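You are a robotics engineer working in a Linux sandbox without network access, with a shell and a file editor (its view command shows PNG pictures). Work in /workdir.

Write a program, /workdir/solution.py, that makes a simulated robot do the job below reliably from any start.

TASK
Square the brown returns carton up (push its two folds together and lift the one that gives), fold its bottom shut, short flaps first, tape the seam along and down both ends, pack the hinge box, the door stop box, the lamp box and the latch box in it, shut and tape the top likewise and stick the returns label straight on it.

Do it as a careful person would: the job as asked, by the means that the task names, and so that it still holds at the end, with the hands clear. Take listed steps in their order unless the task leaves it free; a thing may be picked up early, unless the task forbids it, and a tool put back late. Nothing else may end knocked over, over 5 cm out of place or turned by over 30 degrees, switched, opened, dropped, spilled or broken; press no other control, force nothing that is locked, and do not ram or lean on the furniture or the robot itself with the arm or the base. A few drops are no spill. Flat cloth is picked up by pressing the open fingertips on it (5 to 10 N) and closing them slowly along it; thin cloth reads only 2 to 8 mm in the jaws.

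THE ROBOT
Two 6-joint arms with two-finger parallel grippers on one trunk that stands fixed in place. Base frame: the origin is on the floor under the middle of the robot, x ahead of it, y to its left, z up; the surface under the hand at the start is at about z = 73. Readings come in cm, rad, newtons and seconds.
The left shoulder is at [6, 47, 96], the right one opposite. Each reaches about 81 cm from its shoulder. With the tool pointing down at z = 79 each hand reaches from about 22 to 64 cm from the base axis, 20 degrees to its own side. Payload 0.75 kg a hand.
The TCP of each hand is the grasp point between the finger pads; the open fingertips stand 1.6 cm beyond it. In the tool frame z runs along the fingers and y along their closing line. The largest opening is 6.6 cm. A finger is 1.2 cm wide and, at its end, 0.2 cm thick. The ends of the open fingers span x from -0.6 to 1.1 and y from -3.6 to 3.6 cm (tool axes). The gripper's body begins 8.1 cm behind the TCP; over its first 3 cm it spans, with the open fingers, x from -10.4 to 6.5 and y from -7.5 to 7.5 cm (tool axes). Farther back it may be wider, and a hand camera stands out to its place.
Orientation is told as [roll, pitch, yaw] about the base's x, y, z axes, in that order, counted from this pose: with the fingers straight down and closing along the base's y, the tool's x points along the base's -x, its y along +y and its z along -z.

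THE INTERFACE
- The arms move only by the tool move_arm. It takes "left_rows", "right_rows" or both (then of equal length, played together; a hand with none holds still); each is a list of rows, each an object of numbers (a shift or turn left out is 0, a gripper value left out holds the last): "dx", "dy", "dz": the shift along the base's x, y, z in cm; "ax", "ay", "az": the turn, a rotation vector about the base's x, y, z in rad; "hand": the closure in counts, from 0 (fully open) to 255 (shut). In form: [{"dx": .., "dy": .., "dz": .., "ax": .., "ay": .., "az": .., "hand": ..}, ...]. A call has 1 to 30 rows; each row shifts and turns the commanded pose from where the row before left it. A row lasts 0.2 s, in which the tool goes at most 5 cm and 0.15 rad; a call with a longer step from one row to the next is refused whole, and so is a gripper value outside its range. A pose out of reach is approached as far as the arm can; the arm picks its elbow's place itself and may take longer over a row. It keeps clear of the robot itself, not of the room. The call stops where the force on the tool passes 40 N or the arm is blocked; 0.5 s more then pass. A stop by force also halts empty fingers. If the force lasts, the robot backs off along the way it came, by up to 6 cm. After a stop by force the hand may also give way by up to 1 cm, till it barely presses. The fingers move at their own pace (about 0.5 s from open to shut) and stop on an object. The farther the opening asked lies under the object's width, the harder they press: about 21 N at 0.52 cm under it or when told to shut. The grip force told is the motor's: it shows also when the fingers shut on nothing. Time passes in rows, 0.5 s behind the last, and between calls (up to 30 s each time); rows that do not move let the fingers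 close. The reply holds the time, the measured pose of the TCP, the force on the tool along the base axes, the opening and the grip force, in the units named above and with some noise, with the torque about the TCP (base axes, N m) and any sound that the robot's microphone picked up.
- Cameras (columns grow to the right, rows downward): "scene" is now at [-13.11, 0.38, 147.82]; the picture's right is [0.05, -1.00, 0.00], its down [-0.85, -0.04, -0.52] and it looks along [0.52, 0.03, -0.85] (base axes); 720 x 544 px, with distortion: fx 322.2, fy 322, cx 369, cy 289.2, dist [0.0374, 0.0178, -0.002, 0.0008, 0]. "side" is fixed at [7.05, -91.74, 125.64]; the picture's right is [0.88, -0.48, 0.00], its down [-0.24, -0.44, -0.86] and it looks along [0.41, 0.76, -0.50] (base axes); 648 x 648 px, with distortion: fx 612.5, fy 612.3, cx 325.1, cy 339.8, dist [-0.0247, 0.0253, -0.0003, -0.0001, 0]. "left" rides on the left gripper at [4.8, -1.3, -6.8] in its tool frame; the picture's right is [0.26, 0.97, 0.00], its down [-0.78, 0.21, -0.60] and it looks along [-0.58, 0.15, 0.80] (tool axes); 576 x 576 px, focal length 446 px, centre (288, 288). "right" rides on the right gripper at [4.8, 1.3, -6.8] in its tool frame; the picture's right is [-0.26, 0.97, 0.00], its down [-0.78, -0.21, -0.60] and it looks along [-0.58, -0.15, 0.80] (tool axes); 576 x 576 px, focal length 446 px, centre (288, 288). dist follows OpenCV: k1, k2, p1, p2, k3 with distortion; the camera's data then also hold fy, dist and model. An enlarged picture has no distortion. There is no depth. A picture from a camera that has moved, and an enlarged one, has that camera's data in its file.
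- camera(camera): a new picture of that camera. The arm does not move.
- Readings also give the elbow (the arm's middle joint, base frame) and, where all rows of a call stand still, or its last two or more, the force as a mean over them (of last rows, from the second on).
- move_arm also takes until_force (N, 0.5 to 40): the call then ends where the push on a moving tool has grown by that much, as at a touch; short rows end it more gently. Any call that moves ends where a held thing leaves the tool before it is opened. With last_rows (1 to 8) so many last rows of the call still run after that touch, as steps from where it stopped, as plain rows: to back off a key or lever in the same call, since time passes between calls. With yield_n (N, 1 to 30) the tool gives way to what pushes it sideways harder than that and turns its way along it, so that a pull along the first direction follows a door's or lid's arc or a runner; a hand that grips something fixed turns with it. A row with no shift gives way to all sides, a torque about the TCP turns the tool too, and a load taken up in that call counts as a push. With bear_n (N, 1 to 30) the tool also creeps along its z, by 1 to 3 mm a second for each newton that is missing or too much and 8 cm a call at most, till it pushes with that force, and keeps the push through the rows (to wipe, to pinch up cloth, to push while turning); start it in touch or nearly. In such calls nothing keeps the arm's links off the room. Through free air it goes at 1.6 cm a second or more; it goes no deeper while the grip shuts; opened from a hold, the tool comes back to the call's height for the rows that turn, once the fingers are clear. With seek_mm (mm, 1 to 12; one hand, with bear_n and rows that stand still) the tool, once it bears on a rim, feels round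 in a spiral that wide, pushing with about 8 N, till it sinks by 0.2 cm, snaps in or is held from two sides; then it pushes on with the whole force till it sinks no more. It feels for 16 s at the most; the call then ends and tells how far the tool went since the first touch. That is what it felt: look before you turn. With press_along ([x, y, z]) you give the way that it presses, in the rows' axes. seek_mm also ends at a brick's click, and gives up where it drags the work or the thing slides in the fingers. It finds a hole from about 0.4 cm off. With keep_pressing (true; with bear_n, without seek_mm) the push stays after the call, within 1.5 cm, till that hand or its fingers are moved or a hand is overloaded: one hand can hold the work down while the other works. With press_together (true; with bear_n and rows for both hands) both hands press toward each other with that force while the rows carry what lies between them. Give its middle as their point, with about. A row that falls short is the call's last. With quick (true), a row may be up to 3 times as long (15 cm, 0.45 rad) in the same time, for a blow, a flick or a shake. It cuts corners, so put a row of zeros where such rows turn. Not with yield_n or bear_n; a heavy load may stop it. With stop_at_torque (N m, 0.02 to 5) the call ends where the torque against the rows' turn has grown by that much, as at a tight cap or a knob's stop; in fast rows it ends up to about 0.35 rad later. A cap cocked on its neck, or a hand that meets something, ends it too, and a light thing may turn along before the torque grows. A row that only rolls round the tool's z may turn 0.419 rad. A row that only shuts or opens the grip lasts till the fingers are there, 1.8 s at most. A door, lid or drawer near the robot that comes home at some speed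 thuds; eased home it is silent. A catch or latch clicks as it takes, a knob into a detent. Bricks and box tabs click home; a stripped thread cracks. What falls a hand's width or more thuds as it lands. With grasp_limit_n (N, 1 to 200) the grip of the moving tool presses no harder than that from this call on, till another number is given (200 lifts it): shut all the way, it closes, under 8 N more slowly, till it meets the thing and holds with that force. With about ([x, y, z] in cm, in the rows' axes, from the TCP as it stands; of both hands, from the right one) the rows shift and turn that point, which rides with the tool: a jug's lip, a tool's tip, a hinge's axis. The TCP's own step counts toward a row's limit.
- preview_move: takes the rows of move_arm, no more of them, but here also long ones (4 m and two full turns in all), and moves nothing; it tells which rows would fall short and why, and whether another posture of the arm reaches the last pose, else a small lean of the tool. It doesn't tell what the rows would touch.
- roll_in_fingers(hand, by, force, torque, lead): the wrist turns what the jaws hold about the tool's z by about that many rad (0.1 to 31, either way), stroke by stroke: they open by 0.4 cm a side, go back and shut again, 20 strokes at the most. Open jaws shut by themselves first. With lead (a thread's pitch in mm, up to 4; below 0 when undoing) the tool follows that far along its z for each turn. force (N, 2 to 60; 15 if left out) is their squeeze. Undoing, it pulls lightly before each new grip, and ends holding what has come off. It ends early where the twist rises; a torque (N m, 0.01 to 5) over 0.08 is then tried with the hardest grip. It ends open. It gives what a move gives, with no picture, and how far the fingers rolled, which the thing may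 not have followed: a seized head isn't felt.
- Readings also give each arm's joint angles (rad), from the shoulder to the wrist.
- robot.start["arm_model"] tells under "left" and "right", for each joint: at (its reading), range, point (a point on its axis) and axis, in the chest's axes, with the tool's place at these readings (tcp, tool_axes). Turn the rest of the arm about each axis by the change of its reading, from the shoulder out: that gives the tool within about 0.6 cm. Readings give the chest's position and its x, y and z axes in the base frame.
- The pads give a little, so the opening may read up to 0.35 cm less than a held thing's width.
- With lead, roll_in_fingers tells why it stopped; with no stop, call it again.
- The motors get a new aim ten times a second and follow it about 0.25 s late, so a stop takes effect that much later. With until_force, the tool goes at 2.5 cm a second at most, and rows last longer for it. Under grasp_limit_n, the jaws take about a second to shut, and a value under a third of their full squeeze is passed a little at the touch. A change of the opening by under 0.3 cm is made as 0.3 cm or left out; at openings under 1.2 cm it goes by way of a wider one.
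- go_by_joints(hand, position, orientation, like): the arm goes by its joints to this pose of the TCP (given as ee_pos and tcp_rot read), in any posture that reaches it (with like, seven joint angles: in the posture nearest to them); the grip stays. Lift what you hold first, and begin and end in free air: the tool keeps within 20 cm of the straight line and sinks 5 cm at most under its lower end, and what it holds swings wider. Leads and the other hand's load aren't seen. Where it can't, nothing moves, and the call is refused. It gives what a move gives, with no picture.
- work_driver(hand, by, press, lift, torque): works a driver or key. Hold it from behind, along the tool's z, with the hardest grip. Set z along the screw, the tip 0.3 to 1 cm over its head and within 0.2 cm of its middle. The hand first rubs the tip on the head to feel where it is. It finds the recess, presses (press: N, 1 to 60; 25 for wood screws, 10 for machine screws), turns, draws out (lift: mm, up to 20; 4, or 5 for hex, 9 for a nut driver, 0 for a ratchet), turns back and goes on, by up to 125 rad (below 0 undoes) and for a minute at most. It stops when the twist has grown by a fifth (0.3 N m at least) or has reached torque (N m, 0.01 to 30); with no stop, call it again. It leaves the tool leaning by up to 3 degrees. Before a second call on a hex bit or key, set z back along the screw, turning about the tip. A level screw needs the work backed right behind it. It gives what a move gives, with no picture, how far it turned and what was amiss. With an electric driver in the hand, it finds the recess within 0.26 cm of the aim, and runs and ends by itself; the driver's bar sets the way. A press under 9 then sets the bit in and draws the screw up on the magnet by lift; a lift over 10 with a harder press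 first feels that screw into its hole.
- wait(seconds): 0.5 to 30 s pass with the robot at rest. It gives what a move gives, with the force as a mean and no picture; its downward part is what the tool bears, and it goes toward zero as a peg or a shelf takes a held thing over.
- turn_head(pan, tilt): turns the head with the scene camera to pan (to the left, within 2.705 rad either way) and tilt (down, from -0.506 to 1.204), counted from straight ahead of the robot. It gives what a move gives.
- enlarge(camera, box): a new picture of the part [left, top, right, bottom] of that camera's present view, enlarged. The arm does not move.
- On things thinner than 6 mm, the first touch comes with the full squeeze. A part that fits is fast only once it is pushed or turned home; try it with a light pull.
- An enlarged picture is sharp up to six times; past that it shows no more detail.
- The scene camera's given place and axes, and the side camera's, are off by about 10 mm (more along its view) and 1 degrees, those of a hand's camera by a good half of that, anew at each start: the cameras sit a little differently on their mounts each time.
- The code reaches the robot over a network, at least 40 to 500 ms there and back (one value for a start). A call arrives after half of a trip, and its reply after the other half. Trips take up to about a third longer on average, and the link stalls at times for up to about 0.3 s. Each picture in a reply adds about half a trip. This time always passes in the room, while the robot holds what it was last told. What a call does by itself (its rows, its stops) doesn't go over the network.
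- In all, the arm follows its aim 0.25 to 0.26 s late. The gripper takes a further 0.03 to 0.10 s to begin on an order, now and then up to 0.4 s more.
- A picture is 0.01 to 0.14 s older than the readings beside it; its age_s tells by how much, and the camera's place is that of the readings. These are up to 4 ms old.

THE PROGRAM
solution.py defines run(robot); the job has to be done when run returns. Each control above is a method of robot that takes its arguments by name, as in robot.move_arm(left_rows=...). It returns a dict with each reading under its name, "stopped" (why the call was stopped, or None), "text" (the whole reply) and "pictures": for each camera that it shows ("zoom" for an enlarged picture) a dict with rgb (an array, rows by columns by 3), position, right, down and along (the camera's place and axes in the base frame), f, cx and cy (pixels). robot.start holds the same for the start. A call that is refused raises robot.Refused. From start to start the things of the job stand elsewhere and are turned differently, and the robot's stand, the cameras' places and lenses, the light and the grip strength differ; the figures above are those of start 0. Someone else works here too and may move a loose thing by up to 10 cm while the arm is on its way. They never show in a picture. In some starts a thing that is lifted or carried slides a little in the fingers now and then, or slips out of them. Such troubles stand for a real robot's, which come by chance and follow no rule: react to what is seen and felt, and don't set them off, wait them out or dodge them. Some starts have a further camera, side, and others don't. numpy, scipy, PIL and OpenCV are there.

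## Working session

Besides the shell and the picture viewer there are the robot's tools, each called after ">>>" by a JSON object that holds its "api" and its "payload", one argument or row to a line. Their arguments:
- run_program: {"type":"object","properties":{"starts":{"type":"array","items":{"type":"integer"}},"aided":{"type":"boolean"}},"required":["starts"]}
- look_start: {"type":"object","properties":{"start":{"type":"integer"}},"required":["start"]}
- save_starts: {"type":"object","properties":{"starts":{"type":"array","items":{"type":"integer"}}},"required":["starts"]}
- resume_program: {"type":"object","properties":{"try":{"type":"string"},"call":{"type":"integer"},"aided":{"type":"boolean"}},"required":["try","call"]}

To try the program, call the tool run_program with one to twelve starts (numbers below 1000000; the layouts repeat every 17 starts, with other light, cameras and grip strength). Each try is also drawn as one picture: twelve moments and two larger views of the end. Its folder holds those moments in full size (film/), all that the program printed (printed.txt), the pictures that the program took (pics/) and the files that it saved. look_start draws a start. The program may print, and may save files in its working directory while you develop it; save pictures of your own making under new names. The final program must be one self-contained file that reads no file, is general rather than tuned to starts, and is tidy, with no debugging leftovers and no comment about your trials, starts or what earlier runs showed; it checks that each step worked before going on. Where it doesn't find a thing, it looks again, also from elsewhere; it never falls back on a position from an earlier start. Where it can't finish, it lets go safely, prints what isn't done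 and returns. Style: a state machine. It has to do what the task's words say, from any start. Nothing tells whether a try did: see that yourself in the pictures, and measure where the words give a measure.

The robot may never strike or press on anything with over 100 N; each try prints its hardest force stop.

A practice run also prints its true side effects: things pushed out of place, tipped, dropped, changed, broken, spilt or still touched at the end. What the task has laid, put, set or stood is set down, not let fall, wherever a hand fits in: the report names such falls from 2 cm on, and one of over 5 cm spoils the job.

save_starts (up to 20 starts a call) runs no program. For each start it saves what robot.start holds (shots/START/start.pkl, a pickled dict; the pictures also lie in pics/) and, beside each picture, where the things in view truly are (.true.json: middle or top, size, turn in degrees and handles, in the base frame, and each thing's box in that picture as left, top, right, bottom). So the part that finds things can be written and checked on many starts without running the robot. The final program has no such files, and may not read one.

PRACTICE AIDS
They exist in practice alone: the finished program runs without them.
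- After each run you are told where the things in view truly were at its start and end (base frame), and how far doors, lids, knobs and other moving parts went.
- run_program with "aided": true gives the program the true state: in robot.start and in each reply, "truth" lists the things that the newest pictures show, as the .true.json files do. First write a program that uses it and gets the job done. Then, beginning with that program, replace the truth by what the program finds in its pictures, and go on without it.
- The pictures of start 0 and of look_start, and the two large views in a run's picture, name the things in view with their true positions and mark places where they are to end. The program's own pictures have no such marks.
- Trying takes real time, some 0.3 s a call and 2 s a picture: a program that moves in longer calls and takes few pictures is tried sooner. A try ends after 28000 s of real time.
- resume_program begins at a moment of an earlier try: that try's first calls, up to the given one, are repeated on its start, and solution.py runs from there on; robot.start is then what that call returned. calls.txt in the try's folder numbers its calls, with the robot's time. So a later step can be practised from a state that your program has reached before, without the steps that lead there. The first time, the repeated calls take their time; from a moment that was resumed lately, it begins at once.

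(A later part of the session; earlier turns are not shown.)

```bash
cd /workdir; sed -n 1,380p src/e_job.py
```

```text
# ---------------------------------------------------------------- the job

FLAT = dict(roll=90, corner=2)
PINCH_X = 45.0
BOTTOM, TURNING, PACKING, TOP, LABELLING = range(5)


class Work:
    """What all steps share: the arms, the eyes, and what is known of the things."""

    def __init__(self, robot):
        self.arms = Arms(robot)
        self.eyes = Eyes(self.arms)
        self.carton = self.gun = self.gun_home = self.tray = self.label = self.label_grasp = self.box_taken = None
        self.held = GUN_HELD.inverse()
        self.boxes, self.packed = {}, []
        self.stage, self.troubles = BOTTOM, 0
        self.squeeze, self.overbend, self.spread, self.lean = 18, 129, 15, 3.5
        self.gun_in_place, self.label_off = True, False

    @property
    def home(self):
        """Where the carton is worked on: clear of the tape gun, and out of the boxes' way or in both hands' reach."""
        y, yaw = (-28, -57) if self.stage == PACKING else (-22, -55)
        return Carton(38.5, max(y, self.gun_home.at(ROLL)[1] + 20.5), yaw)

    def others(self, *without):
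        """The blocks of everything on the bench but the carton."""
        blocks = [box for name, box in self.boxes.items() if name not in without]
        blocks += [standing(self.tray, TRAY)] + [board_block(self.gun_home)] * ("board" not in without)
        blocks += feeder_blocks(self.label)[:1 if "label" in without else 2]
        return blocks + ([] if self.gun is None or "gun" in without else gun_blocks(self.gun))

    def travel(self, hand, poses, *without, gently=False):
        self.arms.travel(hand, poses, self.others(*without) + self.carton.blocks(), gently)

    def park(self, *hands):
        for hand in hands or HANDS:
            if norm(self.arms.pose(hand).p - PARK[hand].p) > 3:
                self.travel(hand, PARK[hand])

    def look(self, **doubts):
        self.carton = self.eyes.carton(self.carton, **doubts)
        return self.carton

    def is_skewed(self, below=85.5):
        return self.stage == BOTTOM and self.carton.corner < below

    def unmoved(self):
        """Makes sure that nobody has moved the carton while the arms were on their way."""
        before = self.carton
        if not self.look(place=5, yaw=10).lies_at(before, 1.0, 5):
            raise Trouble("the carton has been moved")

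    def best(self, what, options, room, cost=lambda option: 0, enough=2.0):
        """The option that leaves the most room, up to enough, for the least cost."""
        worth, choice, gap = -np.inf, None, -np.inf
        for option in sorted(options, key=cost):
            if enough - cost(option) <= worth:
                break
            left = room(option)
            if min(left, enough) - cost(option) > worth:
                worth, choice, gap = min(left, enough) - cost(option), option, left
        if gap < -0.8:
            raise Trouble(f"there is no room to {what}")
        return choice

    def shove(self, goal):
        """Pushes the standing carton toward a place, with the fingertips on one of its walls."""
        arms, now, others = self.arms, self.carton, self.others()

        def fingers(way, side, along, hand, skew, tilt):
            walls = [c.wall(side) for c in way]
            poses = [tip(w.at((along, 1.5, 0.6)), tool(azimuth(-w.R[:, 2]) + skew, tilt)) for w in walls]
            return [poses[0].shifted(3 * walls[0].R[:, 2])] + poses

        def room(option):
            poses, hand = fingers(*option), option[3]
            return min(arms.room(hand, poses, others, 0), arms.room(hand, poses[:1], now.blocks(), 0),
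                       gap_between(outline(option[0][-1].blocks()), others))

        def cost(option):
            end = option[0][-1]
            return 0.5 * np.hypot(end.x - goal.x, end.y - goal.y) + 0.17 * abs(end.yaw - goal.yaw) + abs(option[4]) / 90

        pushes = [(now.pushed(side, along, distance), side, along) for side in range(4)
                  for along in np.linspace(-0.4, 0.4, 9) * SPAN[side] for distance in (2, 4, 6, 8, 10, 12)]
        option = self.best("push the carton", [(*push, *how) for push in pushes for how in
                                               itertools.product(HANDS[::-1], (0, 40, -40), (35, 55))], room, cost, 1.5)
        poses, hand = fingers(*option), option[3]
        arms.grip(hand, 0)
        self.travel(hand, poses)
        self.unmoved()
        arms.glide(**{hand: poses[1:]}, step=1)
        arms.glide(**{hand: poses[-1].back(4)})
        self.carton = option[0][-1]
        self.park(hand)


class Opening(Work):
    """From the flat carton to a square tube that stands with its bottom flaps up."""

    def fold_poses(self, carton):
        """The left fingertips as a stop at the left fold, and the right ones beside the right fold."""
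        middle = level(carton.pose.p, BENCH) - 2 * carton.m
        return (tip(middle - 21.4 * carton.e, tool(carton.yaw + 10, 28, 90)),
                tip(middle + 22.1 * carton.e + 0.2 * Z, tool(carton.yaw + 180, 9, 180)))

    def opening_room(self, carton):
        stop, pusher = self.fold_poses(carton)
        others = self.others("board")
        return min(self.arms.room(LEFT, [stop.shifted(2 * carton.e), stop], others, 0),
                   self.arms.room(RIGHT, [pusher], others), gap_between(outline(carton.blocks()), others))

    def drag_poses(self, carton):
        """Fingertips on the flat carton: the left ones near its left corner, the right ones beyond its middle."""
        middle = level(carton.pose.p, BENCH + 1.0)
        return {LEFT: tip(middle - 16 * carton.e - 9 * carton.m, tool(carton.yaw + 25, 12)),
                RIGHT: tip(middle + 3 * carton.e, tool(carton.yaw + 120, 4))}

    def drag_flat(self):
        """Draws the flat carton to where both hands get at its folds; it takes two hands to turn it."""
        arms, now = self.arms, self.look(place=5, yaw=10)
        start, others = self.drag_poses(now), self.others()

        def room(place):
            left = [start[LEFT], self.drag_poses(place)[LEFT]]
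            return min(self.opening_room(place), np.inf if place.yaw == now.yaw else arms.room(LEFT, left, others, 0))

        places = [now.but(x=x, y=y, yaw=yaw) for x in np.arange(PINCH_X, 35, -2) for y in np.arange(-36, -2, 1.5)
                  for yaw in (now.yaw, -90)[:1 + (abs(now.yaw + 90) > 4)]]
        goal = self.best("open the carton", places, room,
                         lambda c: 0.07 * (PINCH_X - c.x) + 0.02 * abs(c.yaw + 90) + 0.02 * abs(c.y - now.y), 1.8)
        if room(now) > min(room(goal), 1.6) - 0.5 or now.lies_at(goal, 0.7, 3):
            return self.open_up
        end = self.drag_poses(goal)
        if goal.yaw == now.yaw:
            del start[LEFT]
        for hand in start:
            arms.grip(hand, 0)
            self.travel(hand, [start[hand].shifted(5 * Z), start[hand], end[hand]])
        self.unmoved()
        arms.reach(**{hand: pose.shifted(0.8 * Z) for hand, pose in start.items()})
        height = {hand: arms.press(hand, pose, -8 * Z).p[2] for hand, pose in start.items()}
        arms.glide(**{h: Push(Pose(level(end[h].p, height[h]), end[h].R), -9 * Z)
                      for h in start}, step=1, twist=0.04)
        arms.glide(**{hand: arms.pose(hand).shifted(6 * Z) for hand in start})
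        self.carton = goal
        self.park()
        return self.drag_flat

    def open_up(self):
        """Pushes the two folds together and lifts the right one, which gives."""
        arms, carton = self.arms, self.carton
        stop, pusher = self.fold_poses(carton)
        e = carton.e
        arms.grip(LEFT, 0)
        arms.grip(RIGHT, JAW)
        self.travel(LEFT, [stop.shifted(9 * Z), stop, stop.shifted(2 * e)])
        self.travel(RIGHT, [pusher.shifted(9 * Z), pusher, pusher.shifted(-13 * e + 16 * Z)])
        self.unmoved()
        arms.reach(left=stop.shifted(0.8 * Z), right=pusher.shifted(0.8 * Z))
        stop = arms.press(LEFT, stop, -4 * Z)
        pusher = arms.press(RIGHT, pusher, -4 * Z).shifted(0.3 * Z)
        arms.glide(right=pusher.shifted(0.5 * Z))
        arms.reach(right=pusher, tolerance=0.1)
        arms.glide(left=Push(stop, -5 * Z + 4 * e), right=pusher.shifted(-2 * e), step=0.5)
        squeeze, self.squeeze = -self.squeeze * e, min(self.squeeze + 3, 26)
        pusher = arms.press(RIGHT, pusher.shifted(-2 * e), squeeze, within=4)
        swing = [pusher.shifted(WIDE * ((cos(a) - 1) * e + sin(a) * Z)) for a in range(80)]
        arms.glide(right=[Push(swing[a], squeeze) for a in (3, 6, 10, 14)], step=0.3)
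        arms.glide(right=[Push(swing[a], squeeze * max(0, 1 - (a - 14) / 24)) for a in range(20, 45, 6)], step=1)
        if arms.error(RIGHT) @ e > -2:
            arms.glide(right=swing[50:75:6], step=1)
            arms.glide(right=[swing[a].shifted((74 - a) / 22 * e) for a in range(66, 10, -8)], step=1.5)
        else:
            arms.glide(right=[Push(swing[a], -5 * e) for a in (26, 14, 2)] + [swing[2].shifted(2 * e)], step=1)
        arms.glide(left=stop.shifted(-0.5 * e + 10 * Z), right=swing[18].shifted(3 * e + 9 * Z))
        self.carton = carton.but(corner=15)
        self.park()
        if self.look(place=2, yaw=5, corner=12).corner < 10:
            raise Trouble("the carton has not opened")
        return self.push_out

    def raised_edge(self, carton):
        """The point on the free edge of the far flap that lies abreast of the carton's middle."""
        flap = carton.flap(FAR)
        return flap.at((flap.local(carton.pose.p)[0], FLAP / 2, 0))

    def push_out(self):
        """Pushes the half-open carton away from the platform, so that the hand fits in between."""
        now = self.carton
        goal = now.but(x=PINCH_X, y=now.y + (PINCH_X - now.x) * now.m[1])
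        if now.x > PINCH_X - 0.8:
            return self.stand_up
        start, end = (tip(self.raised_edge(c) + 1.5 * c.e - 1.1 * c.m - 1.5 * Z, tool(c.yaw + 90, 0))
                      for c in (now, goal))
        start = start.shifted(-1.2 * now.m)
        self.arms.grip(RIGHT, JAW)
        self.travel(RIGHT, [start.shifted(6 * Z), start, end])
        self.arms.reach(right=[start, end], step=1, twist=0.04)
        self.arms.glide(right=[end.shifted(-now.m), end.shifted(-now.m + 7 * Z)])
        self.carton = goal
        self.park(RIGHT)
        self.look(place=3, yaw=8, corner=5)
        return self.push_out

    def flap_pinch(self, carton, along, tilt, side=FAR):
        """The right hand holding a long flap of the standing carton from above."""
        return Pose(carton.flap(side).at((along, 2.9, 0)), tool(carton.yaw + 90, tilt, -90))

    def stand_up_way(self, stood, skew):
        """The right hand's way under the far flap, up with the carton and down to where it stands."""
        carton = self.carton
        edge, m = self.raised_edge(carton), carton.m
        R, skewed = tool(carton.yaw + 90, 40, -90), turn(Y, skew)
        under = [tip(edge + ahead * m + up * Z, R @ skewed, -np.sign(R[2, 1])) for ahead, up in
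                 ((-1.2, 6), (-1.2, -1.1), (1.8, -3.3), (2.5, 1.6))]
        hanging = Pose(level(carton.pose.p, 103) - 1.3 * m, tool(carton.yaw + 90, 5, -90) @ skewed)
        rise = [(under[-1].toward(hanging, f), sin(75 * f) / sin(75)) for f in np.linspace(0.2, 1, 5)]
        rise = [Pose(level(pose.p, under[-1].p[2] + share * (103 - under[-1].p[2])), pose.R) for pose, share in rise]
        down = self.flap_pinch(stood, carton.wall(FAR).local(edge)[0], -10)
        return under, rise, [Pose(down.p, down.R @ skewed)]

    def stand_up(self):
        """Pinches the far flap, lifts the carton by it and stands it on its top flaps."""
        arms, stood = self.arms, self.home.but(corner=26, far=-12)
        skew = self.best("take the far flap", (0, 15, 28), lambda s: 6 * arms.leeway(RIGHT, sum(self.stand_up_way(stood, s), [])),
                         lambda s: s / 80)
        under, rise, (down,) = self.stand_up_way(stood, skew)
        arms.grip(RIGHT, JAW)
        self.travel(RIGHT, under + rise + [down])
        self.unmoved()
        arms.glide(right=under[1:3], step=1.5)
        arms.glide(right=under[3], step=1)
        if not 0.05 < arms.grip(RIGHT, 0) < 1.5:
            raise Trouble("the far flap is not in the fingers")
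        arms.glide(right=rise, step=1.5, twist=0.06)
        arms.glide(right=[down.shifted(3.5 * Z), down], step=1, twist=0.05)
        self.carton = stood
        if abs(self.look(place=3, yaw=10, corner=12, roll=12).roll) > 30:
            raise Trouble("the carton does not stand")
        arms.grip(RIGHT, 2.5)
        arms.reach(right=self.flap_pinch(self.look(place=2, yaw=5, corner=6, roll=8, flaps=10), 2, -3), step=1)
        return self.pinch_far_flap

    def wall_push(self, carton, how, gap=0.0):
        """The shut left fingers on the left wall."""
        wall, (skew, tilt, roll) = carton.wall(LEFT_END), how
        R = tool(carton.yaw + (carton.corner - 100) / 2 + skew, tilt, roll)
        return Push(tip(wall.at((-3, 2.8, 0.5 + gap)), R), -3 * wall.R[:, 2] * (gap <= 0))

    def take_far_flap(self):
        arms, carton = self.arms, self.carton
        pinch = self.flap_pinch(carton, 2, 3)
        arms.grip(RIGHT, 4)
        self.travel(RIGHT, [raised(RIGHT, pinch, 5), pinch, self.flap_pinch(carton.at_place_of(self.home), 2, 0)])
        self.unmoved()
        arms.reach(right=pinch)
        return self.pinch_far_flap

    def pinch_far_flap(self):
        if self.arms.grip(RIGHT, 0) < 0.05:
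            raise Trouble("the far flap is not in the fingers")
        return self.square_up

    def push_left_wall(self, along):
        """Pushes the left wall past square, further each time, while the right hand holds the far flap."""
        arms, now, others = self.arms, self.carton, self.others()
        way = [now.but(corner=a) for a in np.linspace(now.corner, self.overbend, 9)]
        after = now.but(corner=np.clip(self.overbend - 45, now.corner, 90))

        def poses(how):
            return ([self.wall_push(now, how, 5).pose] + [self.wall_push(c, how).pose for c in way]
                    + [self.wall_push(after, how, gap).pose for gap in (1, 5)])

        how = self.best("push the left wall", list(itertools.product((0, -12, 12, -25), (60, 50, 70), (90, -90))),
                        lambda h: arms.room(LEFT, poses(h), others, 0), lambda h: abs(h[0]) / 40 + abs(h[1] - 60) / 50, 1.2)
        arms.grip(LEFT, 0)
        self.travel(LEFT, poses(how))
        arms.glide(left=self.wall_push(now, how, 1).pose)
        arms.glide([self.wall_push(c, how) for c in way], [self.flap_pinch(c, along, -2) for c in way], step=1.2)
        arms.glide(poses(how)[-2:], self.flap_pinch(after, along, -2), step=1.2)
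        self.carton = after

    def square_up(self):
        """Draws the carton to its place by the far flap, squares it and lets go to see how it stays."""
        arms = self.arms
        along = self.carton.wall(FAR).local(arms.pose(RIGHT).p)[0]
        self.carton = self.carton.but(roll=0, far=-5).at_place_of(self.home)
        arms.glide(right=self.flap_pinch(self.carton, along, -2), step=1, twist=0.05)
        skewed = self.is_skewed()
        if skewed:
            self.push_left_wall(along)
        arms.grip(RIGHT, 3)
        arms.wait(2.5)
        carton = self.look(place=3, yaw=8, corner=18 if skewed else 4, flaps=8)
        self.overbend += skewed * np.clip(0.85 * (91 - carton.corner), 0, 15)
        if self.is_skewed() or not carton.lies_at(self.home, 1.5, 4):
            arms.reach(right=self.flap_pinch(carton, 2, -3), step=1)
            return self.pinch_far_flap
        arms.rise(RIGHT, 6)
        self.park()
        return self.pack if self.stage == PACKING else self.fold_short_flaps


class Shutting(Work):
    """Folds the flaps at the upper end; the left hand ends up holding them down."""

    def spread_flap(self):
        """Bends a long flap outward that leans in, where it bars the way of the boxes and of the short flaps."""
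        arms, carton = self.arms, self.carton
        angle, self.spread = -self.spread, min(self.spread + 5, 30)
        side, bent = (NEAR, carton.but(near=angle)) if carton.near > carton.far else (FAR, carton.but(far=angle))
        pinch, out = self.flap_pinch(carton, 0, 0, side), self.flap_pinch(bent, 0, -0.8 * angle if side == NEAR else 0.4 * angle, side)
        arms.grip(RIGHT, 4)
        self.travel(RIGHT, [raised(RIGHT, pinch, 5), pinch, out])
        self.unmoved()
        arms.reach(right=pinch)
        if arms.grip(RIGHT, 0) < 0.05:
            raise Trouble("the long flap is not in the fingers")
        arms.glide(right=[Push(pinch, -8 * Z), Push(out, -8 * Z)], step=0.4, rest=4)
        arms.grip(RIGHT, 4)
        arms.rise(RIGHT, 6)
        self.carton = bent.toward(carton, 0.4)
        self.park(RIGHT)
        return self.pack if self.stage == PACKING else self.fold_short_flaps

    def edge_press(self, hand, angle):
        """A hand's fingers with their lower edges on the free edge of its short flap."""
        flap = self.carton.but(**{hand: angle}).flap(LEFT_END if hand == LEFT else RIGHT_END)
        R = tool(self.carton.yaw, 56) if hand == LEFT else tool(self.carton.yaw + 180, 50)
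        return placing((1.16, 0, 0.1), flap.at((0, FLAP / 2, 0)), R)

    def fold_short_flaps(self):
        """Presses each short flap over by its edge, as a push on its face would only slide the carton away."""
        arms, carton = self.arms, self.look(place=5, yaw=10, corner=5, flaps=25)
        if not carton.lies_at(self.home, 2.8, 8) or self.is_skewed(83):
            self.park()
            return self.take_far_flap
        creased = min(carton.left, carton.right) > 30
        if max(carton.near, carton.far) > (8 if creased else self.lean):
            return self.spread_flap
        if creased:
            return self.hold_left_flap
        hand, now = (RIGHT, carton.right) if carton.right <= 30 else (LEFT, carton.left)
        start = self.edge_press(hand, now)
        way = [a for a in np.linspace(now, 92, 12)[1:] if a < 60 or reaches(hand, self.edge_press(hand, a))]
        arms.grip(hand, JAW)
        self.travel(hand, [start.shifted(4 * Z), start, self.edge_press(hand, way[-1])])
        self.unmoved()
        arms.reach(**{hand: start.shifted(0.8 * Z)})
        lower = arms.press(hand, start, -7 * Z).p - start.p
        if arms.move(**{hand: [Push(self.edge_press(hand, a).shifted(lower), -(7 + a / 50) * Z) for a in way]},
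                     step=0.7, until_force=25):
            self.lean -= 2
            raise Trouble(f"the {hand} flap does not give")
        arms.glide(**{hand: [self.edge_press(hand, a).shifted(up * Z) for a, up in ((60, 1.5), (40, 2), (25, 5))]})
        self.carton = carton.but(**{hand: 50})
        return self.fold_short_flaps

    def left_finger(self, s, t, z):
        """The open left hand with its near fingertip at t across the lid and its far one at s along it.

        It points askew to the carton, which keeps the wrist from being straight.
        """
        skew = np.clip(-39 - self.carton.yaw, 0, 32)
        return tip(self.carton.lid.at((s + JAW * sin(skew), t, z)), tool(self.carton.yaw + skew, 58), -1)

    def cage(self, angle, t=-10.2, down=0.0, inward=0.0):
        """One left finger on the left flap, and the other one outside the near wall."""
        carton = self.carton.but(left=angle)
        s, _, z = carton.lid.local(carton.flap(LEFT_END).at((0, 0.4, 0.6)))
        pose = tip(carton.lid.at((s, t, z)), tool(carton.yaw, 52), -1)
        return Push(pose, inward * carton.m - down * Z, pose.at((0, 2, 1.6)))

    def hold_left_flap(self):
        arms, carton = self.arms, self.carton
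```

```bash
cd /workdir; sed -n 380,660p src/e_job.py
```

```text
        arms, carton = self.arms, self.carton
        first = self.cage(carton.left - 10).pose
        arms.grip(LEFT, JAW)
        self.travel(LEFT, [first.back(7), first, self.cage(95).pose])
        self.unmoved()
        arms.reach(left=first.back(5))
        arms.reach(left=first)
        arms.track(LEFT, [self.cage(carton.left + f * (95 - carton.left), down=2 + 3 * f) for f in (0.3, 0.65, 1)], 0.3)
        self.carton = carton.but(left=95)
        if self.look(place=2, yaw=5, corner=3, flaps=15).left < 83:
            raise Trouble("the left flap is not held down")
        return self.crease_right_flap

    def crease_right_flap(self):
        """Pinches the right flap toward its wall, so that it springs back no further than level."""
        arms, carton = self.arms, self.carton
        above, low, astride = (tip(carton.lid.at((s, 0, z)), tool(carton.yaw + 180, 5, 90))
                               for s, z in ((10.5, 9), (10.5, -2.85), (11.5, -2.85)))
        arms.grip(RIGHT, JAW)
        self.travel(RIGHT, [raised(RIGHT, above, 0), low])
        arms.reach(right=above.shifted(-3 * Z))
        arms.glide(right=[Push(low, -4 * Z), Push(astride, -2 * Z)], step=1.5)
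        for opening in (1.7, 1.1, JAW):
            arms.grip(RIGHT, opening)
        arms.glide(right=astride.shifted(9 * Z), step=3)
        self.carton = carton.but(right=88)
        return self.fold_far_flap

    def right_finger(self, s, t, z, lean=-11):
        """The shut right fingers at a point of the lid; they lean to reach beyond the far flap, or to clear the near one."""
        return tip(self.carton.lid.at((s, t, z)), turn(self.carton.e, lean) @ tool(self.carton.yaw + 180, 17))

    def fold_far_flap(self):
        """The right hand pushes the far flap shut while the left one keeps the carton from sliding."""
        arms, carton = self.arms, self.carton
        behind = max(carton.lid.local(carton.flap(FAR).at((0, FLAP / 2, 0)))[1], 8.7) + 2.4
        s = next((s for s in (-4.5, -3, -1.5) if reaches(RIGHT, self.right_finger(s, behind + 1.5, 6.3, 16))), 0)
        arms.grip(RIGHT, 0)
        self.travel(RIGHT, [self.right_finger(s, behind + 1.5, 6.3, 16), self.right_finger(s, 2.4, 0.2)])
        carton = self.look(place=2, yaw=5, corner=3, flaps=12)
        if carton.right < 82:
            return self.crease_right_flap
        m = carton.m
        arms.bias[LEFT] *= 0.5
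        arms.reach(self.cage(97, -9.1, 3), self.right_finger(s, behind, 5.5, 14), step=1)
        way = ((9, 5.5, 1, 0), (7, 5.3, 3, 1), (5, 4.8, 4, 3), (2.8, 3.3, 3, 6), (2.4, 1.5, 1, 7))
        arms.glide([self.cage(97, -9.1, 3, inward) for _, _, inward, _ in way],
                   [Push(self.right_finger(s, t, z, 2 * t - 10), -inward * m - down * Z) for t, z, inward, down in way], step=1)
        arms.glide(self.cage(97, -9.1, 2), Push(self.right_finger(s, 2.4, 0.2), -12 * Z), step=1)
        arms.glide(left=[self.cage(92, -10.2), self.cage(60).pose, self.left_finger(-9, -10.4, 6)])
        self.carton = carton.but(far=88, left=88)
        if self.look(place=3, yaw=8, corner=3, flaps=15).far < 75:
            raise Trouble("the far flap has not folded")
        return self.fold_near_flap

    def hold_far_flap(self):
        """Presses the half-open far flap shut again, and brings the left hand before the near one."""
        arms = self.arms
        if not self.look(place=5, yaw=10).lies_at(self.home, 3.5, 9):
            self.shove(self.carton.at_place_of(self.home))
            return self.hold_far_flap
        above, down = self.right_finger(-2, 3.5, 8), self.right_finger(-2, 2.4, 0.2)
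        arms.grip(RIGHT, 0)
        self.travel(RIGHT, [above, down])
        self.unmoved()
        arms.glide(right=Push(down, -12 * Z), step=0.8)
        self.carton = self.carton.but(far=88, left=88, right=88)
        arms.grip(LEFT, JAW)
        self.travel(LEFT, [self.left_finger(-9, -10.8, 12), self.left_finger(-9, -10.8, 6)])
        return self.fold_near_flap

    def fold_near_flap(self):
        """The left hand pushes the near flap shut, and ends with a finger on each long flap."""
        arms, m = self.arms, self.carton.m
        s = min(self.carton.lid.local(arms.pose(RIGHT).p)[0] - 5, -6.5)
        way = ((-8, 5.5, 2, 0), (-6.5, 5.2, 4, 1), (-5, 4.5, 4, 3), (-3.8, 3.4, 2, 5), (-3.3, 2.0, 0, 7))
        arms.reach(left=self.left_finger(s, -10, 5.8))
        arms.track(LEFT, [Push(self.left_finger(s, t, z), inward * m - down * Z) for t, z, inward, down in way], tries=1)
        arms.bias[LEFT] *= 0.5
        arms.glide(left=Push(self.left_finger(s, -3.3, 0.6), -15 * Z), step=1)
        arms.rise(RIGHT, 10)
        self.carton = self.carton.but(near=88, far=88)
        self.park(RIGHT)
        return self.check_long_flaps

    def check_long_flaps(self):
        carton = self.look(place=2, yaw=6, corner=3, flaps=15)
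        if min(carton.near, carton.far) < 82:
            raise Trouble("the long flaps are not shut")
        if self.can_tape() and abs(carton.lid.local(self.arms.pose(LEFT).at(1.6 * Z))[1]) < 1.9:
            return self.fetch_gun
        self.arms.rise(LEFT, 9)
        self.carton = carton.but(near=55, far=55)
        return self.hold_long_flaps

    def hold_long_flaps(self):
        """Presses the half-open long flaps shut with the left hand, once the carton stands where it can be taped."""
        arms, carton = self.arms, self.look(place=5, yaw=10, corner=3, flaps=20)
        if not self.can_tape():
            self.park()
            self.shove(carton.at_place_of(self.home))
            return self.hold_long_flaps
        above, down = (self.left_finger(-9.5, -3.3, z) for z in (8, 0.6))
        arms.grip(LEFT, JAW)
        self.travel(LEFT, [above, down])
        self.unmoved()
        arms.reach(left=above.toward(down, 0.35))
        arms.glide(left=Push(down, -15 * Z), step=0.8)
        arms.settle(LEFT, tolerance=0.6, free=Z)
        self.carton = carton.but(near=88, far=88)
        return self.check_long_flaps


GUN_GRASP = Pose(np.array([4.8, 0, -0.4]), tool(0, 35, 180))
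GUN_HELD = Pose(np.array([4.5, 0, 0.8]), tool(0, 50.5, 180))
GUN_LAID = Pose(np.array([4.6, 0, 0.3]), tool(0, 42, 180))
TAPE_END, TAPE_DROP = LONG / 2 + CARD + ROLLER_RADIUS, 5.8
TAPE_TOP = CARD / 2 + ROLLER_RADIUS
TAPE_WAY = ((TAPE_END + 4, -2, 70), (TAPE_END, -TAPE_DROP, 70), (TAPE_END, 2, 70), (3, 2, 76), (-12, 2, 100),
            (-13, 2, 150), (-TAPE_END, -TAPE_DROP, 150))


class Taping(Work):
    """Tapes the seam with the gun in the right hand, from the right end to the left one."""

    def fetch_gun(self):
        arms = self.arms
        self.gun = self.eyes.gun(self.gun)
        grasp = self.gun @ GUN_GRASP
        arms.grip(RIGHT, JAW)
        self.travel(RIGHT, [grasp.back(9), grasp, grasp.shifted(24 * Z)])
        if norm(self.eyes.gun(self.gun).p - self.gun.p) > 1:
            raise Trouble("the tape gun has been moved")
        arms.reach(right=grasp.back(3))
        arms.reach(right=grasp)
        if not 1.2 < arms.grip(RIGHT, 0) < 2.6:
            raise Trouble("the tape gun's handle is not in the fingers")
        self.gun_in_place = False
        self.hold_gun(GUN_HELD.inverse())
        arms.glide(right=grasp.shifted(10 * Z), step=0.6)
        arms.glide(right=grasp.shifted(24 * Z), step=1.5)
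        return self.tape_right_end

    def hold_gun(self, held):
        self.gun, self.held = None, held
        self.arms.carry(RIGHT, np.c_[held.at(GUN_BALLS[:, :3]), GUN_BALLS[:, 3]], held.at(GUN_MIDDLE), GUN_WEIGHT)

    def check_gun(self):
        """Sees how the gun sits in the fingers."""
        if self.arms.opening(RIGHT) < 1.0:
            raise Trouble("the tape gun has slipped out")
        hand = self.arms.pose(RIGHT)
        self.hold_gun(hand.inverse() @ self.eyes.held_gun(hand @ self.held))

    def can_tape(self):
        """Whether the gun reaches both ends of the carton where it stands, and the left hand its flaps."""
        ways = {RIGHT: [self.roller(*stop).pose for stop in TAPE_WAY], LEFT: [self.left_finger(-9.5, -3.3, 0.6)]}
        return (self.carton.lies_at(self.home, 4.5, 14) and reaches(LEFT, self.steadying(-10, 7, 40, 75, 0))
                and all(self.arms.leeway(hand, way) > 0.15 for hand, way in ways.items()))

    def roller(self, s, z, lean, along=0.0, down=0.0):
        """The roller over a point of the seam, pushing; lean is the gun's slope, 90 with its head straight down."""
        lid = self.carton.lid
        head = -cos(lean) * lid.R[:, 0] - sin(lean) * Z
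        gun = placing(ROLLER, lid.at((s, 0, z)), np.stack([head, np.cross(-lid.R[:, 1], head), -lid.R[:, 1]], 1))
        return Push(gun @ self.held.inverse(), along * lid.R[:, 0] - down * Z, gun.at(ROLLER))

    def roll_along(self, *stops):
        """Presses the roller on the seam at the first stop and rolls through the others, steering back at each."""
        arms, (s, lean) = self.arms, stops[0]
        push = self.roller(s, TAPE_TOP, lean, 0, 5)
        top = TAPE_TOP + arms.press(RIGHT, *push).p[2] - push.pose.p[2]
        arms.heard()
        for s, lean in stops[1:]:
            arms.steer(RIGHT, self.carton.m)
            arms.glide(right=self.roller(s, top, lean, -1, 5), step=0.8)
            self.check_gun()
        return top

    def catch_tape(self, end, lean, heights):
        """Rubs the roller on an end wall, further in each time, till tape is heard being drawn; gives that depth."""
        self.arms.heard()
        for depth in (0.4, 0.9, 1.4, 1.9):
            self.arms.glide(right=[self.roller(end * (TAPE_END - depth), z, lean, -2 * end) for z in heights], step=0.5)
            if "rip" in self.arms.heard():
                return end * (TAPE_END - depth - 0.2)
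        raise Trouble("the tape has not caught on the wall")

    def tape_right_end(self):
        """Starts the tape low on the right wall and draws it up, over the edge and along the first part of the seam."""
        arms = self.arms
        self.travel(RIGHT, [self.roller(*stop).pose for stop in TAPE_WAY], gently=True)
        self.look(place=1, yaw=3)
        for gap in (3, 1.5):
            self.check_gun()
            arms.reach(right=self.roller(TAPE_END + gap, -4, 70))
        end = self.catch_tape(1, 70, (-4, -2.5, -4))
        arms.glide(right=self.roller(end, -TAPE_DROP, 70, -2), step=0.6)
        arms.glide(right=[self.roller(end, 0, 70, -2), self.roller(end, TAPE_TOP + 1.2, 70)], step=0.6)
        arms.reach(right=self.roller(11, TAPE_TOP + 1.2, 72), step=0.8)
        self.roll_along((11, 72), (7, 74), (3, 76))
        before = self.carton
        if "rip" not in arms.heard() or not self.look(place=2, yaw=4).lies_at(before, 1.5, 4):
            raise Trouble("the tape has not caught on the top")
        return self.tape_left_end

    def steadying(self, s, t, skew, tilt, roll):
        return tip(self.carton.lid.at((s, t, 0.3)), tool(self.carton.yaw - skew, tilt, roll))

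    def steady(self, other):
        """Moves the left fingertips onto the far flap, clear of the other arm, and presses the carton down."""
        arms, carton = self.arms, self.carton
        spots = itertools.product((-6, -8, -10), (5.8, 7), (50, 35, 65), (55, 65, 45, 75), (-90, 0, 90))
        blocks = self.others()

        def room(how):
            pose = self.steadying(*how)
            return min(arms.room(LEFT, [pose.shifted(4 * Z), pose], blocks, 0, other),
                       arms.room(LEFT, [pose.shifted(Z)], carton.blocks(), 0) + 1)

        spot = self.steadying(*self.best("steady the carton", [how for how in spots if reaches(LEFT, self.steadying(*how))],
                                         room, lambda how: (how[1] - 5.8) / 4 + abs(how[3] - 55) / 60, 1.4))
        arms.rise(LEFT, 5)
        arms.grip(LEFT, 0)
        self.travel(LEFT, [spot.shifted(4 * Z), spot])
        arms.reach(left=spot.shifted(Z))
        arms.press(LEFT, spot, -16 * Z)

    def tape_left_end(self):
        """Draws the tape along the rest of the seam, round the left edge and down the left wall."""
        arms = self.arms
        away = [self.roller(s, z, lean).pose for s, z, lean in
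                ((-TAPE_END - 2, -TAPE_DROP, 148), (-TAPE_END - 2, 3, 140), (-8, 10, 110), (4, 12, 85))]
        self.steady(arms.swept(RIGHT, [self.roller(-11, TAPE_TOP, 100).pose, self.roller(-12, TAPE_TOP, 150).pose] + away))
        self.look(place=2, yaw=4)
        self.check_gun()
        top = self.roll_along((3, 76), (-2, 84), (-7, 92), (-11.8, 100))
        arms.glide(right=[self.roller(-12, top + 1, 105), self.roller(-12.5, top + 1.2, 150)], twist=0.07)
        self.check_gun()
        arms.reach(right=[self.roller(-TAPE_END - 1, z, 150) for z in (top, -0.8)], step=1)
        end = self.catch_tape(-1, 150, (-0.8, -2, -0.8))
        arms.glide(right=self.roller(end, -TAPE_DROP, 150, 2), step=0.6)
        arms.glide(right=away, step=1.5)
        arms.rise(LEFT, 6)
        self.park(LEFT)
        return self.return_gun

    def put_gun_back(self):
        arms = self.arms
        laid = self.gun_home @ GUN_LAID
        self.travel(RIGHT, [laid.shifted(14 * Z), laid], gently=True)
        self.check_gun()
        off = level(self.gun_home.at(ROLL) - (laid @ self.held).at(ROLL))
        laid = laid.shifted(off)
        arms.reach(right=laid.shifted(4 * Z), step=1.5)
        arms.glide(right=Push(laid, -GUN_WEIGHT * Z), step=0.5)
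        arms.carry(RIGHT)
        arms.grip(RIGHT, JAW)
        self.gun, self.gun_in_place = self.gun_home, True
        arms.glide(right=[laid.back(3), laid.back(9).shifted(5 * Z)])
        self.park(RIGHT)
        self.gun = self.eyes.gun(self.gun)

    def return_gun(self):
        self.put_gun_back()
        return self.check_tape

    def check_tape(self):
        """Looks along the seam and at the left wall from the head, and at the right wall with the right hand."""
        arms, carton = self.arms, self.look(place=3, yaw=8)
        viewpoint = tip(carton.lid.at((LONG / 2 + 9, 0, 4)), tool(carton.yaw + 180, 25))
        self.travel(RIGHT, viewpoint)
        right_end = self.eyes.taped_end(carton)
        self.park(RIGHT)
        if not (right_end and self.eyes.taped_seam(carton)):
            raise Trouble("the tape has a gap")
        self.stage += 1
        return self.peel_label if self.stage == LABELLING else self.lay_on_side
```

```bash
cd /workdir; cat src/f_job.py src/g_main.py
```

```text
SQUEEZE = Pose(np.array([0, -4.5, -5.3]), np.eye(3))


class Turning(Work):
    """Turns the taped carton over in two quarter turns."""

    def end_hold(self, hand, twist, gap=0.0):
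        """A hand's fingertips square on its end wall, in the frame between the two hands."""
        sign, az = (-1, 0) if hand == LEFT else (1, 180)
        return tip(sign * (LONG / 2 + CARD + gap) * X, turn(X, twist) @ tool(az, 84))

    def lying(self, carton):
        return carton.but(x=PINCH_X, roll=-90)

    def quarter_turn(self, carton):
        """The frames between the hands from where the carton stands to where it lies."""
        start, end = carton.lid @ SQUEEZE, self.lying(carton).lid @ SQUEEZE
        return [start] + [start.toward(end, f).shifted(6 * Z) for f in np.linspace(0, 1, 7)] + [end]

    def best_twist(self, hand, way):
        """The room that a hand has on the way in its best twist, and that twist."""
        blocks, best = self.others(), (-99, 0)
        for twist in (75, 90, 45, 0, -30):
            poses = [way[0] @ self.end_hold(hand, twist, 3)] + [f @ self.end_hold(hand, twist) for f in way]
            best = max(best, (self.arms.room(hand, poses + [poses[-1].back(3)], blocks, 4), twist))
            if best[0] > 1.5:
                break
        return best

    def turning_room(self, carton):
        way = self.quarter_turn(carton)
        rim = way[0].local(outline(carton.blocks()))
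        return min(gap_between(np.concatenate([f.at(rim) for f in way]), self.others() + FURNITURE[1:]),
                   *(self.best_twist(hand, way)[0] for hand in HANDS))

    def lay_on_side(self):
        """Both hands take the carton between them and lay it down with its open end toward the robot."""
        arms, carton = self.arms, self.look(place=5, yaw=10)
        places = [carton.but(x=43.5, y=self.home.y + aside, yaw=yaw) for yaw in (-86, -92) for aside in (2, -1, 5)]
        goal = self.best("turn the carton", places, self.turning_room, enough=1.3)
        if self.turning_room(carton) < min(self.turning_room(goal), 1.3) - 0.7 and not carton.lies_at(goal, 1, 3):
            self.shove(goal)
            return self.lay_on_side
        way = self.quarter_turn(carton)
        twist = {hand: self.best_twist(hand, way)[1] for hand in HANDS}
        for hand in HANDS:
            arms.grip(hand, 4)
            self.travel(hand, [way[0] @ self.end_hold(hand, twist[hand], 3)]
                        + [f @ self.end_hold(hand, twist[hand]) for f in way])
        self.unmoved()
        way = self.quarter_turn(self.carton)
        arms.reach(**{hand: way[0] @ self.end_hold(hand, twist[hand], 0.8) for hand in HANDS})
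        arms.carry_between([way[0]] * 9, 7)
        if abs(norm(arms.pose(LEFT).p - arms.pose(RIGHT).p) - LONG - 2 * CARD - 3.2) > 1.8:
            raise Trouble("the carton is not between the hands")
        arms.carry_between(way[:1] + between(way[0], way[1:-1], 0.8, 0.09), 7)
        self.carton, self.stage = self.lying(self.carton).turned_over(), PACKING
        down = Pose(level(arms.middle(), way[-1].p[2] - 0.7), way[-1].R)
        arms.carry_between([Pose(arms.middle(), down.R).toward(down, f) for f in np.linspace(0, 1, 12)], 7)
        arms.glide(**{hand: arms.pose(hand).back(4) for hand in HANDS})
        self.park()
        return self.set_upright

    def lift_by_flap(self, carton, skew, roll):
        """The right hand's way from before the upper flap of the lying carton to where it has stood the carton up."""
        def edge(c):
            return Pose(c.flap(FAR).at((0, FLAP / 2, 0)), c.pose.R)

        stood = carton.but(roll=0, far=0).at_place_of(self.home)
        start, end = edge(carton), edge(stood)
        pinch = tip(start.p + 2.6 * carton.m, tool(carton.yaw + 90 + skew, 90, roll))
        held = start.inverse() @ pinch.turned(carton.e, -15, pinch.p)
        turning = [(start.toward(end, f), edge(carton.toward(stood, f)).p[2]) for f in np.linspace(0.15, 1, 7)]
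        hang = [Pose(level(pose.p, height + 2.8), pose.R) @ held for pose, height in turning]
        return [(start @ held).back(5), start @ held] + hang + [end @ held]

    def best_lift(self, carton):
        blocks, best = self.others(), (-99, None)
        for skew, roll in itertools.product((-15, -30, 0, -45), (-90, 90)):
            way = self.lift_by_flap(carton, skew, roll)
            best = max(best, (self.arms.room(RIGHT, way, blocks, 4) - 1, way), key=lambda b: b[0])
            if best[0] > 1.5:
                break
        return best

    def set_upright(self):
        """Pinches the upper flap, lets the carton hang by it and sets it down with its open end up."""
        arms, carton = self.arms, self.look(place=5, yaw=10, roll=15, flaps=10)
        if abs(carton.roll - 90) > 20:
            raise Trouble("the carton does not lie on its side")
        room, way = self.best_lift(carton)
        if room < -1.8:
            raise Trouble("there is no room to stand the carton up")
        arms.grip(RIGHT, 4)
        self.travel(RIGHT, way)
        self.unmoved()
        arms.reach(right=way[1])
        if arms.grip(RIGHT, 0) < 0.05:
            raise Trouble("the upper flap is not in the fingers")
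        arms.glide(right=way[2:-1], step=1.5, twist=0.07)
        arms.reach(right=way[-1], step=0.7)
        self.carton = carton.but(roll=0).at_place_of(self.home)
        arms.grip(RIGHT, 4)
        arms.rise(RIGHT, 6)
        self.park(RIGHT)
        if abs(self.look(place=4, yaw=10, roll=10, flaps=15).roll) > 10:
            raise Trouble("the carton does not stand upright")
        return self.pack


SLOTS = ((0.7, 1, 5), (-6.6, 1, 28), (-6.6, -1, 28), (0.7, -1, 5))
SLOT_ROLL, BOX_GRIP = 16, 10


class Packing(Work):
    """Packs the boxes with the right hand; the left one brings them within its reach."""

    @property
    def due(self):
        return next(name for name in BOXES if name not in self.packed)

    def box_grasp(self, box, flip, tilt, along=0.0):
        foot = box.pose.p[2] - box.half[2]
        up = max(2.4 if foot < BENCH + 0.2 else 2.9, 2 * box.half[2] - 1.8)
        return Pose(level(box.pose.at(along * X), foot + up), tool(azimuth(box.pose.R[:, 0]) + flip, tilt))

    def grasp_room(self, hand, grasp):
        blocks = self.others(self.due) + self.carton.blocks()
        return self.arms.room(hand, [grasp.shifted(8 * Z), grasp], blocks, self.box_opening())

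    def box_opening(self):
        return min(2 * self.boxes[self.due].half[1] + 1.8, JAW)

    def right_grasp(self, box):
        """The room for the right hand's better grasp of a box, and that grasp."""
        grasps = [self.box_grasp(box, flip, SLOTS[len(self.packed)][2]) for flip in (0, 180)]
        return max(((self.grasp_room(RIGHT, grasp), grasp) for grasp in grasps), key=lambda b: b[0])

    def pack(self):
        if len(self.packed) == len(BOXES):
            self.park()
            self.stage = TOP
            return self.fold_short_flaps
        if not self.look(place=3, yaw=8, flaps=8).lies_at(self.home, 3.5, 10):
            return self.take_far_flap
        if max(self.carton.near, self.carton.far) > 3.5:
            return self.spread_flap
        box = self.boxes[self.due] = self.eyes.box(self.due, self.boxes[self.due])
        return self.stow if self.right_grasp(box)[0] > 0.5 else self.hand_over

    def pick_box(self, hand, grasp):
        arms, name = self.arms, self.due
        box = self.boxes[name]
        arms.grip(hand, self.box_opening())
        self.travel(hand, [grasp.shifted(8 * Z), grasp])
        if norm(self.eyes.box(name, box).pose.p - box.pose.p) > 0.8:
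            raise Trouble(f"the {name} has been moved")
        arms.reach(**{hand: grasp.shifted(3.5 * Z)})
        arms.reach(**{hand: grasp}, step=1)
        if abs(arms.grip(hand, 0, BOX_GRIP) - 2 * box.half[1] + 0.15) > 0.5:
            raise Trouble(f"the {name} is not in the fingers")
        arms.carry(hand, [*grasp.local(box.pose.p), 3.5])
        self.box_taken = grasp
        arms.glide(**{hand: grasp.shifted(8 * Z)}, step=1.5)

    def put_box(self, hand, pose, gap):
        arms = self.arms
        if arms.opening(hand) < 2 * self.boxes[self.due].half[1] - 0.7:
            raise Trouble(f"the {self.due} has slipped out")
        arms.glide(**{hand: pose.shifted(Z)}, step=1.2, until_force=22)
        arms.settle(hand)
        arms.glide(**{hand: Push(pose, -2 * Z)}, step=0.4)
        arms.grip(hand, arms.opening(hand) + gap)
        arms.carry(hand)

    def put_box_back(self, hand):
        self.travel(hand, [self.box_taken.shifted(7 * Z), self.box_taken], self.due, gently=True)
        self.put_box(hand, self.box_taken, 2)
        self.arms.glide(**{hand: self.box_taken.shifted(8 * Z)})

    def hand_over(self):
        """Sets the box down between the tray and the carton, where the right hand can take it as it needs to."""
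        arms, name = self.arms, self.due
        box = self.boxes[name]

        def leant(lean, *how):
            grasp = self.box_grasp(box, *how)
            return grasp.turned(box.pose.R[:, 0], lean, grasp.p)

        hand, lean, *how = self.best(
            f"take the {name}", list(itertools.product(HANDS, (0, 9, -9), (0, 180), (22, 10, 0, 36), (0, 1, -1))),
            lambda o: self.grasp_room(o[0], leant(*o[1:])), lambda o: abs(o[1]) / 20 + abs(o[4]) / 4 + abs(o[3] - 22) / 100, 0.8)
        held, blocks = box.pose.inverse() @ leant(0, *how), self.others(name) + self.carton.blocks()
        spots = [block((x, y, BENCH + box.half[2]), 2 * box.half, az - how[0] + (0 if hand == LEFT else 180))
                 for x in np.arange(32, 48, 2.5) for y in np.arange(-9, 12, 2.5) for az in (-60, -85, -110)]
        spot = self.best(f"set the {name} down", [s for s in spots if gap_between(outline([s]), blocks) > 1.5],
                         lambda s: min(self.grasp_room(hand, s.pose @ held), self.right_grasp(s)[0]),
                         lambda s: 0.03 * norm(s.pose.p[:2] - (34, 0)), 1.5)
        put = spot.pose @ held
        self.pick_box(hand, leant(lean, *how))
        self.travel(hand, [put.shifted(7 * Z), put], name, gently=True)
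        self.put_box(hand, put, 2)
        self.boxes[name] = spot
        arms.glide(**{hand: put.shifted(8 * Z)})
        self.park(hand)
        return self.pack

    def way_in(self, box, grasp):
        """The right hand's way down between the flaps: it leans, so that its body stays in the middle."""
        carton, (along, side, tilt) = self.carton, SLOTS[len(self.packed)]
        R = turn(carton.e, side * SLOT_ROLL) @ tool(carton.yaw + 180, tilt)
        up = grasp.p[2] - box.pose.p[2] + box.half[2]
        height = BENCH + 2 * CARD + up * cos(SLOT_ROLL) + box.half[1] * sin(SLOT_ROLL)
        seat = Pose(level(carton.pose.p + along * carton.e + 9.4 * (R[:, 2] @ carton.m) * carton.m, height), R)
        edges = np.array([carton.flap(f).at((0, FLAP / 2, 0)) for f in (NEAR, FAR)]).mean(0)
        off = (edges - carton.pose.p) @ carton.m
        low, high = np.sort([seat.at((3, y, -8.1))[2] for y in (-7.5, 7.5)])
        steps = ((0, BENCH + 22 + up - height), (0.8, edges[2] + 1.2 - low), (0.8, edges[2] - 1.3 - low),
                 (-0.8, edges[2] + 1 - high), (-0.8, edges[2] - 1.3 - high))
        return [seat.shifted((off + side * aside) * carton.m + rise * Z) for aside, rise in steps] + [seat]

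    def stow(self):
        arms, name = self.arms, self.due
        box = self.boxes[name]
        grasp = self.right_grasp(box)[1]
        self.pick_box(RIGHT, grasp)
        self.travel(RIGHT, self.way_in(box, grasp), name, gently=True)
        self.look(place=3, yaw=8, flaps=6)
        way = self.way_in(box, grasp)
        arms.reach(right=way[0])
        arms.glide(right=way[1:-1], step=1.2, until_force=22)
        self.put_box(RIGHT, way[-1], 1.3)
        arms.glide(right=way[-2::-1], step=1.5)
        self.packed.append(name)
        del self.boxes[name]
        return self.pack


LABEL_ACROSS, LABEL_BITE = -3.9, 1.5
FACE = CARD / 2 + 0.1


class Labelling(Work):
    """Peels the label with the left hand, lays it on the near top flap and presses it on."""

    def label_poses(self, skew, roll):
        """The left hand pinching the label's free edge on the feeder, and holding it over its place."""
        R = tool(0, 58, roll) @ turn(Y, skew)
        bite = (LABEL_BITE - LABEL[0] / 2) * X
        return self.label @ tip(bite, R), self.carton.lid @ tip(bite + (-0.3, LABEL_ACROSS, FACE + 1.2), R)

    def label_room(self, option):
        pinch, lay = self.label_poses(*option)
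        blocks = self.others("label")
        return min(self.arms.room(LEFT, [pinch.back(4), pinch.back(2), pinch.shifted(12 * Z)], blocks + self.carton.blocks(), 3),
                   self.arms.room(LEFT, [lay.shifted(10 * Z), lay, lay.shifted(-5 * self.carton.e)], blocks, 0))

    def peel_label(self):
        arms = self.arms
        self.label = self.eyes.label(self.label)
        self.label_grasp = self.best("take the label", list(itertools.product((0, 15, -15, 30, -30), (90, -90))),
                                     self.label_room, lambda option: abs(option[0]) / 60, 1)
        pinch, _ = self.label_poses(*self.label_grasp)
        before = pinch.shifted(-4 * self.label.R[:, 0] + 1.5 * Z)
        arms.grip(LEFT, 3)
        self.travel(LEFT, [before, pinch, pinch.shifted(12 * Z)])
        arms.reach(left=pinch.shifted(-2.5 * self.label.R[:, 0]))
        arms.reach(left=pinch, step=0.7)
        arms.grip(LEFT, 0)
        arms.glide(left=pinch.shifted(12 * Z), step=0.5)
        arms.carry(LEFT, [(0, 0, 5, 4.5), (0, 0, 9, 4.5)])
        self.label_off = True
        return self.lay_label

    def dab(self, s, t, z=0.0):
        return tip(self.carton.lid.at((s, LABEL_ACROSS + t, FACE + z)), tool(self.carton.yaw + 180, 8))

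    def lay_label(self):
        """The right hand pins the label's far end down before the left one lets go of the near end."""
        arms = self.arms
        lay = self.label_poses(*self.label_grasp)[1]
        self.travel(LEFT, [lay.shifted(11 * Z), lay], "label", gently=True)
        e = self.look(place=3, yaw=8).e
        lay = self.label_poses(*self.label_grasp)[1]
        arms.reach(left=lay.shifted(9 * Z))
        self.eyes.held_label(lay.shifted(9 * Z))
        arms.reach(left=lay, step=0.7)
        self.eyes.held_label(lay)
        arms.carry(LEFT)
        arms.grip(RIGHT, 0)
        self.travel(RIGHT, [self.dab(4, 0, 6), self.dab(4, 0)], "label")
        arms.reach(right=self.dab(4, 0, 1))
        arms.press(RIGHT, self.dab(4, 0), -7 * Z)
        arms.grip(LEFT, 1.7)
        arms.glide(left=lay.shifted(-5 * e + 0.5 * Z), step=0.5)
        arms.glide(left=lay.shifted(-10 * e + 8 * Z))
        arms.glide(right=self.dab(4, 0, 2))
        self.park(LEFT)
        return self.press_label

    def press_label(self):
        """Dabs the label on: along its middle first, and then along both edges."""
        arms = self.arms
        for opening, stations in ((0, (2, 0, -2, -4.5)), (5.2, (-4.5, -2.2, 0, 2.2, 4.5))):
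            arms.grip(RIGHT, opening)
            for s in stations:
                arms.glide(right=[self.dab(s, 0, 1.5), self.dab(s, 0, 0.5)], step=1.5)
                arms.press(RIGHT, self.dab(s, 0), -6 * Z)
                arms.glide(right=self.dab(s, 0, 1.5))
        arms.rise(RIGHT, 6)
        self.park()
        self.look(place=2, yaw=5)
        return None


MOST_VISITS, MOST_TROUBLES = 16, 24
LEFT_TO_DO = ("squaring the carton up and shutting and taping its bottom", "turning it over", "packing the boxes",
              "shutting and taping its top", "sticking the label on")


class Job(Opening, Shutting, Taping, Turning, Packing, Labelling):
    """The state machine: each state does one step, checks it and names the next state."""

    def survey(self):
        for hand in HANDS:
            self.arms.travel(hand, PARK[hand], UNSEEN)
        self.eyes.calibrate()
        self.find_things()
        self.carton = self.eyes.find_flat_carton()
        return self.drag_flat

    def find_things(self):
        gun = self.eyes.gun(self.gun)
        if self.gun_home is None or self.gun is not None and self.gun_in_place:
            self.gun_home = gun
        self.gun, self.tray = gun, self.eyes.tray()
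        self.boxes = {name: self.eyes.box(name, self.boxes.get(name)) for name in BOXES if name not in self.packed}
        if not self.label_off:
            self.label = self.eyes.label(self.label)

    def withdraw(self, hand):
        """Draws a hand a little way back from whatever it touches."""
        arms, pose = self.arms, self.arms.pose(hand)
        arms.take_stock(hand)
        if 0.05 < arms.opening(hand) < 1 and not len(arms.load[hand]):
            arms.grip(hand, 3)
        space = Space(hand, arms.carried(hand), FURNITURE + self.others() + self.carton.blocks())
        away = unit(level(pose.p - self.carton.pose.p))
        starts = pose.back(4), pose.shifted(4 * Z), pose.shifted(3 * away), pose.shifted(-3 * away)
        ways = [[start, raised(hand, start, 8, arms.posture(hand))] for start in starts]

        def cramped(way):
            postures = follow(hand, arms.posture(hand), way)
            if postures is None or joint_room(postures).min() < -0.03:
                return np.inf
            return np.maximum(1 - space.gaps(postures)[1], 0).sum((1, 2)).mean()

        way = min(ways, key=cramped)
        if np.isfinite(cramped(way)) and space.room(arms.posture(hand)) < 3:
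            arms.move(**{hand: way}, step=1, until_force=25)

    def recover(self):
        """Puts down what the hands hold, takes them away and goes on from how things are seen to stand."""
        arms = self.arms
        if self.carton is None:
            return self.survey
        self.withdraw(RIGHT)
        self.withdraw(LEFT)
        if self.label_off and len(arms.load[LEFT]):
            return self.lay_label
        if self.gun is None and arms.opening(RIGHT) > 1:
            self.park(LEFT)
            self.put_gun_back()
        for hand in HANDS:
            if len(arms.load[hand]) and self.stage == PACKING and arms.opening(hand) > 2:
                self.put_box_back(hand)
            arms.carry(hand)
        self.park()
        self.find_things()
        self.carton = self.eyes.carton_anyhow(self.carton)
        return self.next_step()

    def next_step(self):
        carton = self.carton
        lying = abs(abs(carton.roll) - 90) < 45
        if self.stage == LABELLING:
            return self.press_label if self.label_off else self.peel_label
        if self.stage == PACKING and abs(carton.roll) > 135:
            self.carton, self.stage = carton.turned_over(), TURNING
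        elif self.stage == TURNING and lying:
            self.carton, self.stage = carton.turned_over(), PACKING
        elif self.stage == BOTTOM and not -45 < carton.roll < 135:
            self.carton = carton.turned_over()
        if self.stage == TURNING:
            return self.lay_on_side
        if lying:
            return self.set_upright if carton.corner > 55 else self.push_out if carton.corner > 10 else self.drag_flat
        if self.stage == PACKING:
            return self.pack
        if min(carton.near, carton.far) > 35:
            return self.hold_long_flaps
        return self.hold_far_flap if carton.far > 35 else self.fold_short_flaps

    def step(self, state):
        try:
            return state()
        except Trouble as trouble:
            print(f"{state.__name__}: {trouble}")
            self.troubles += 1
            return self.recover
```

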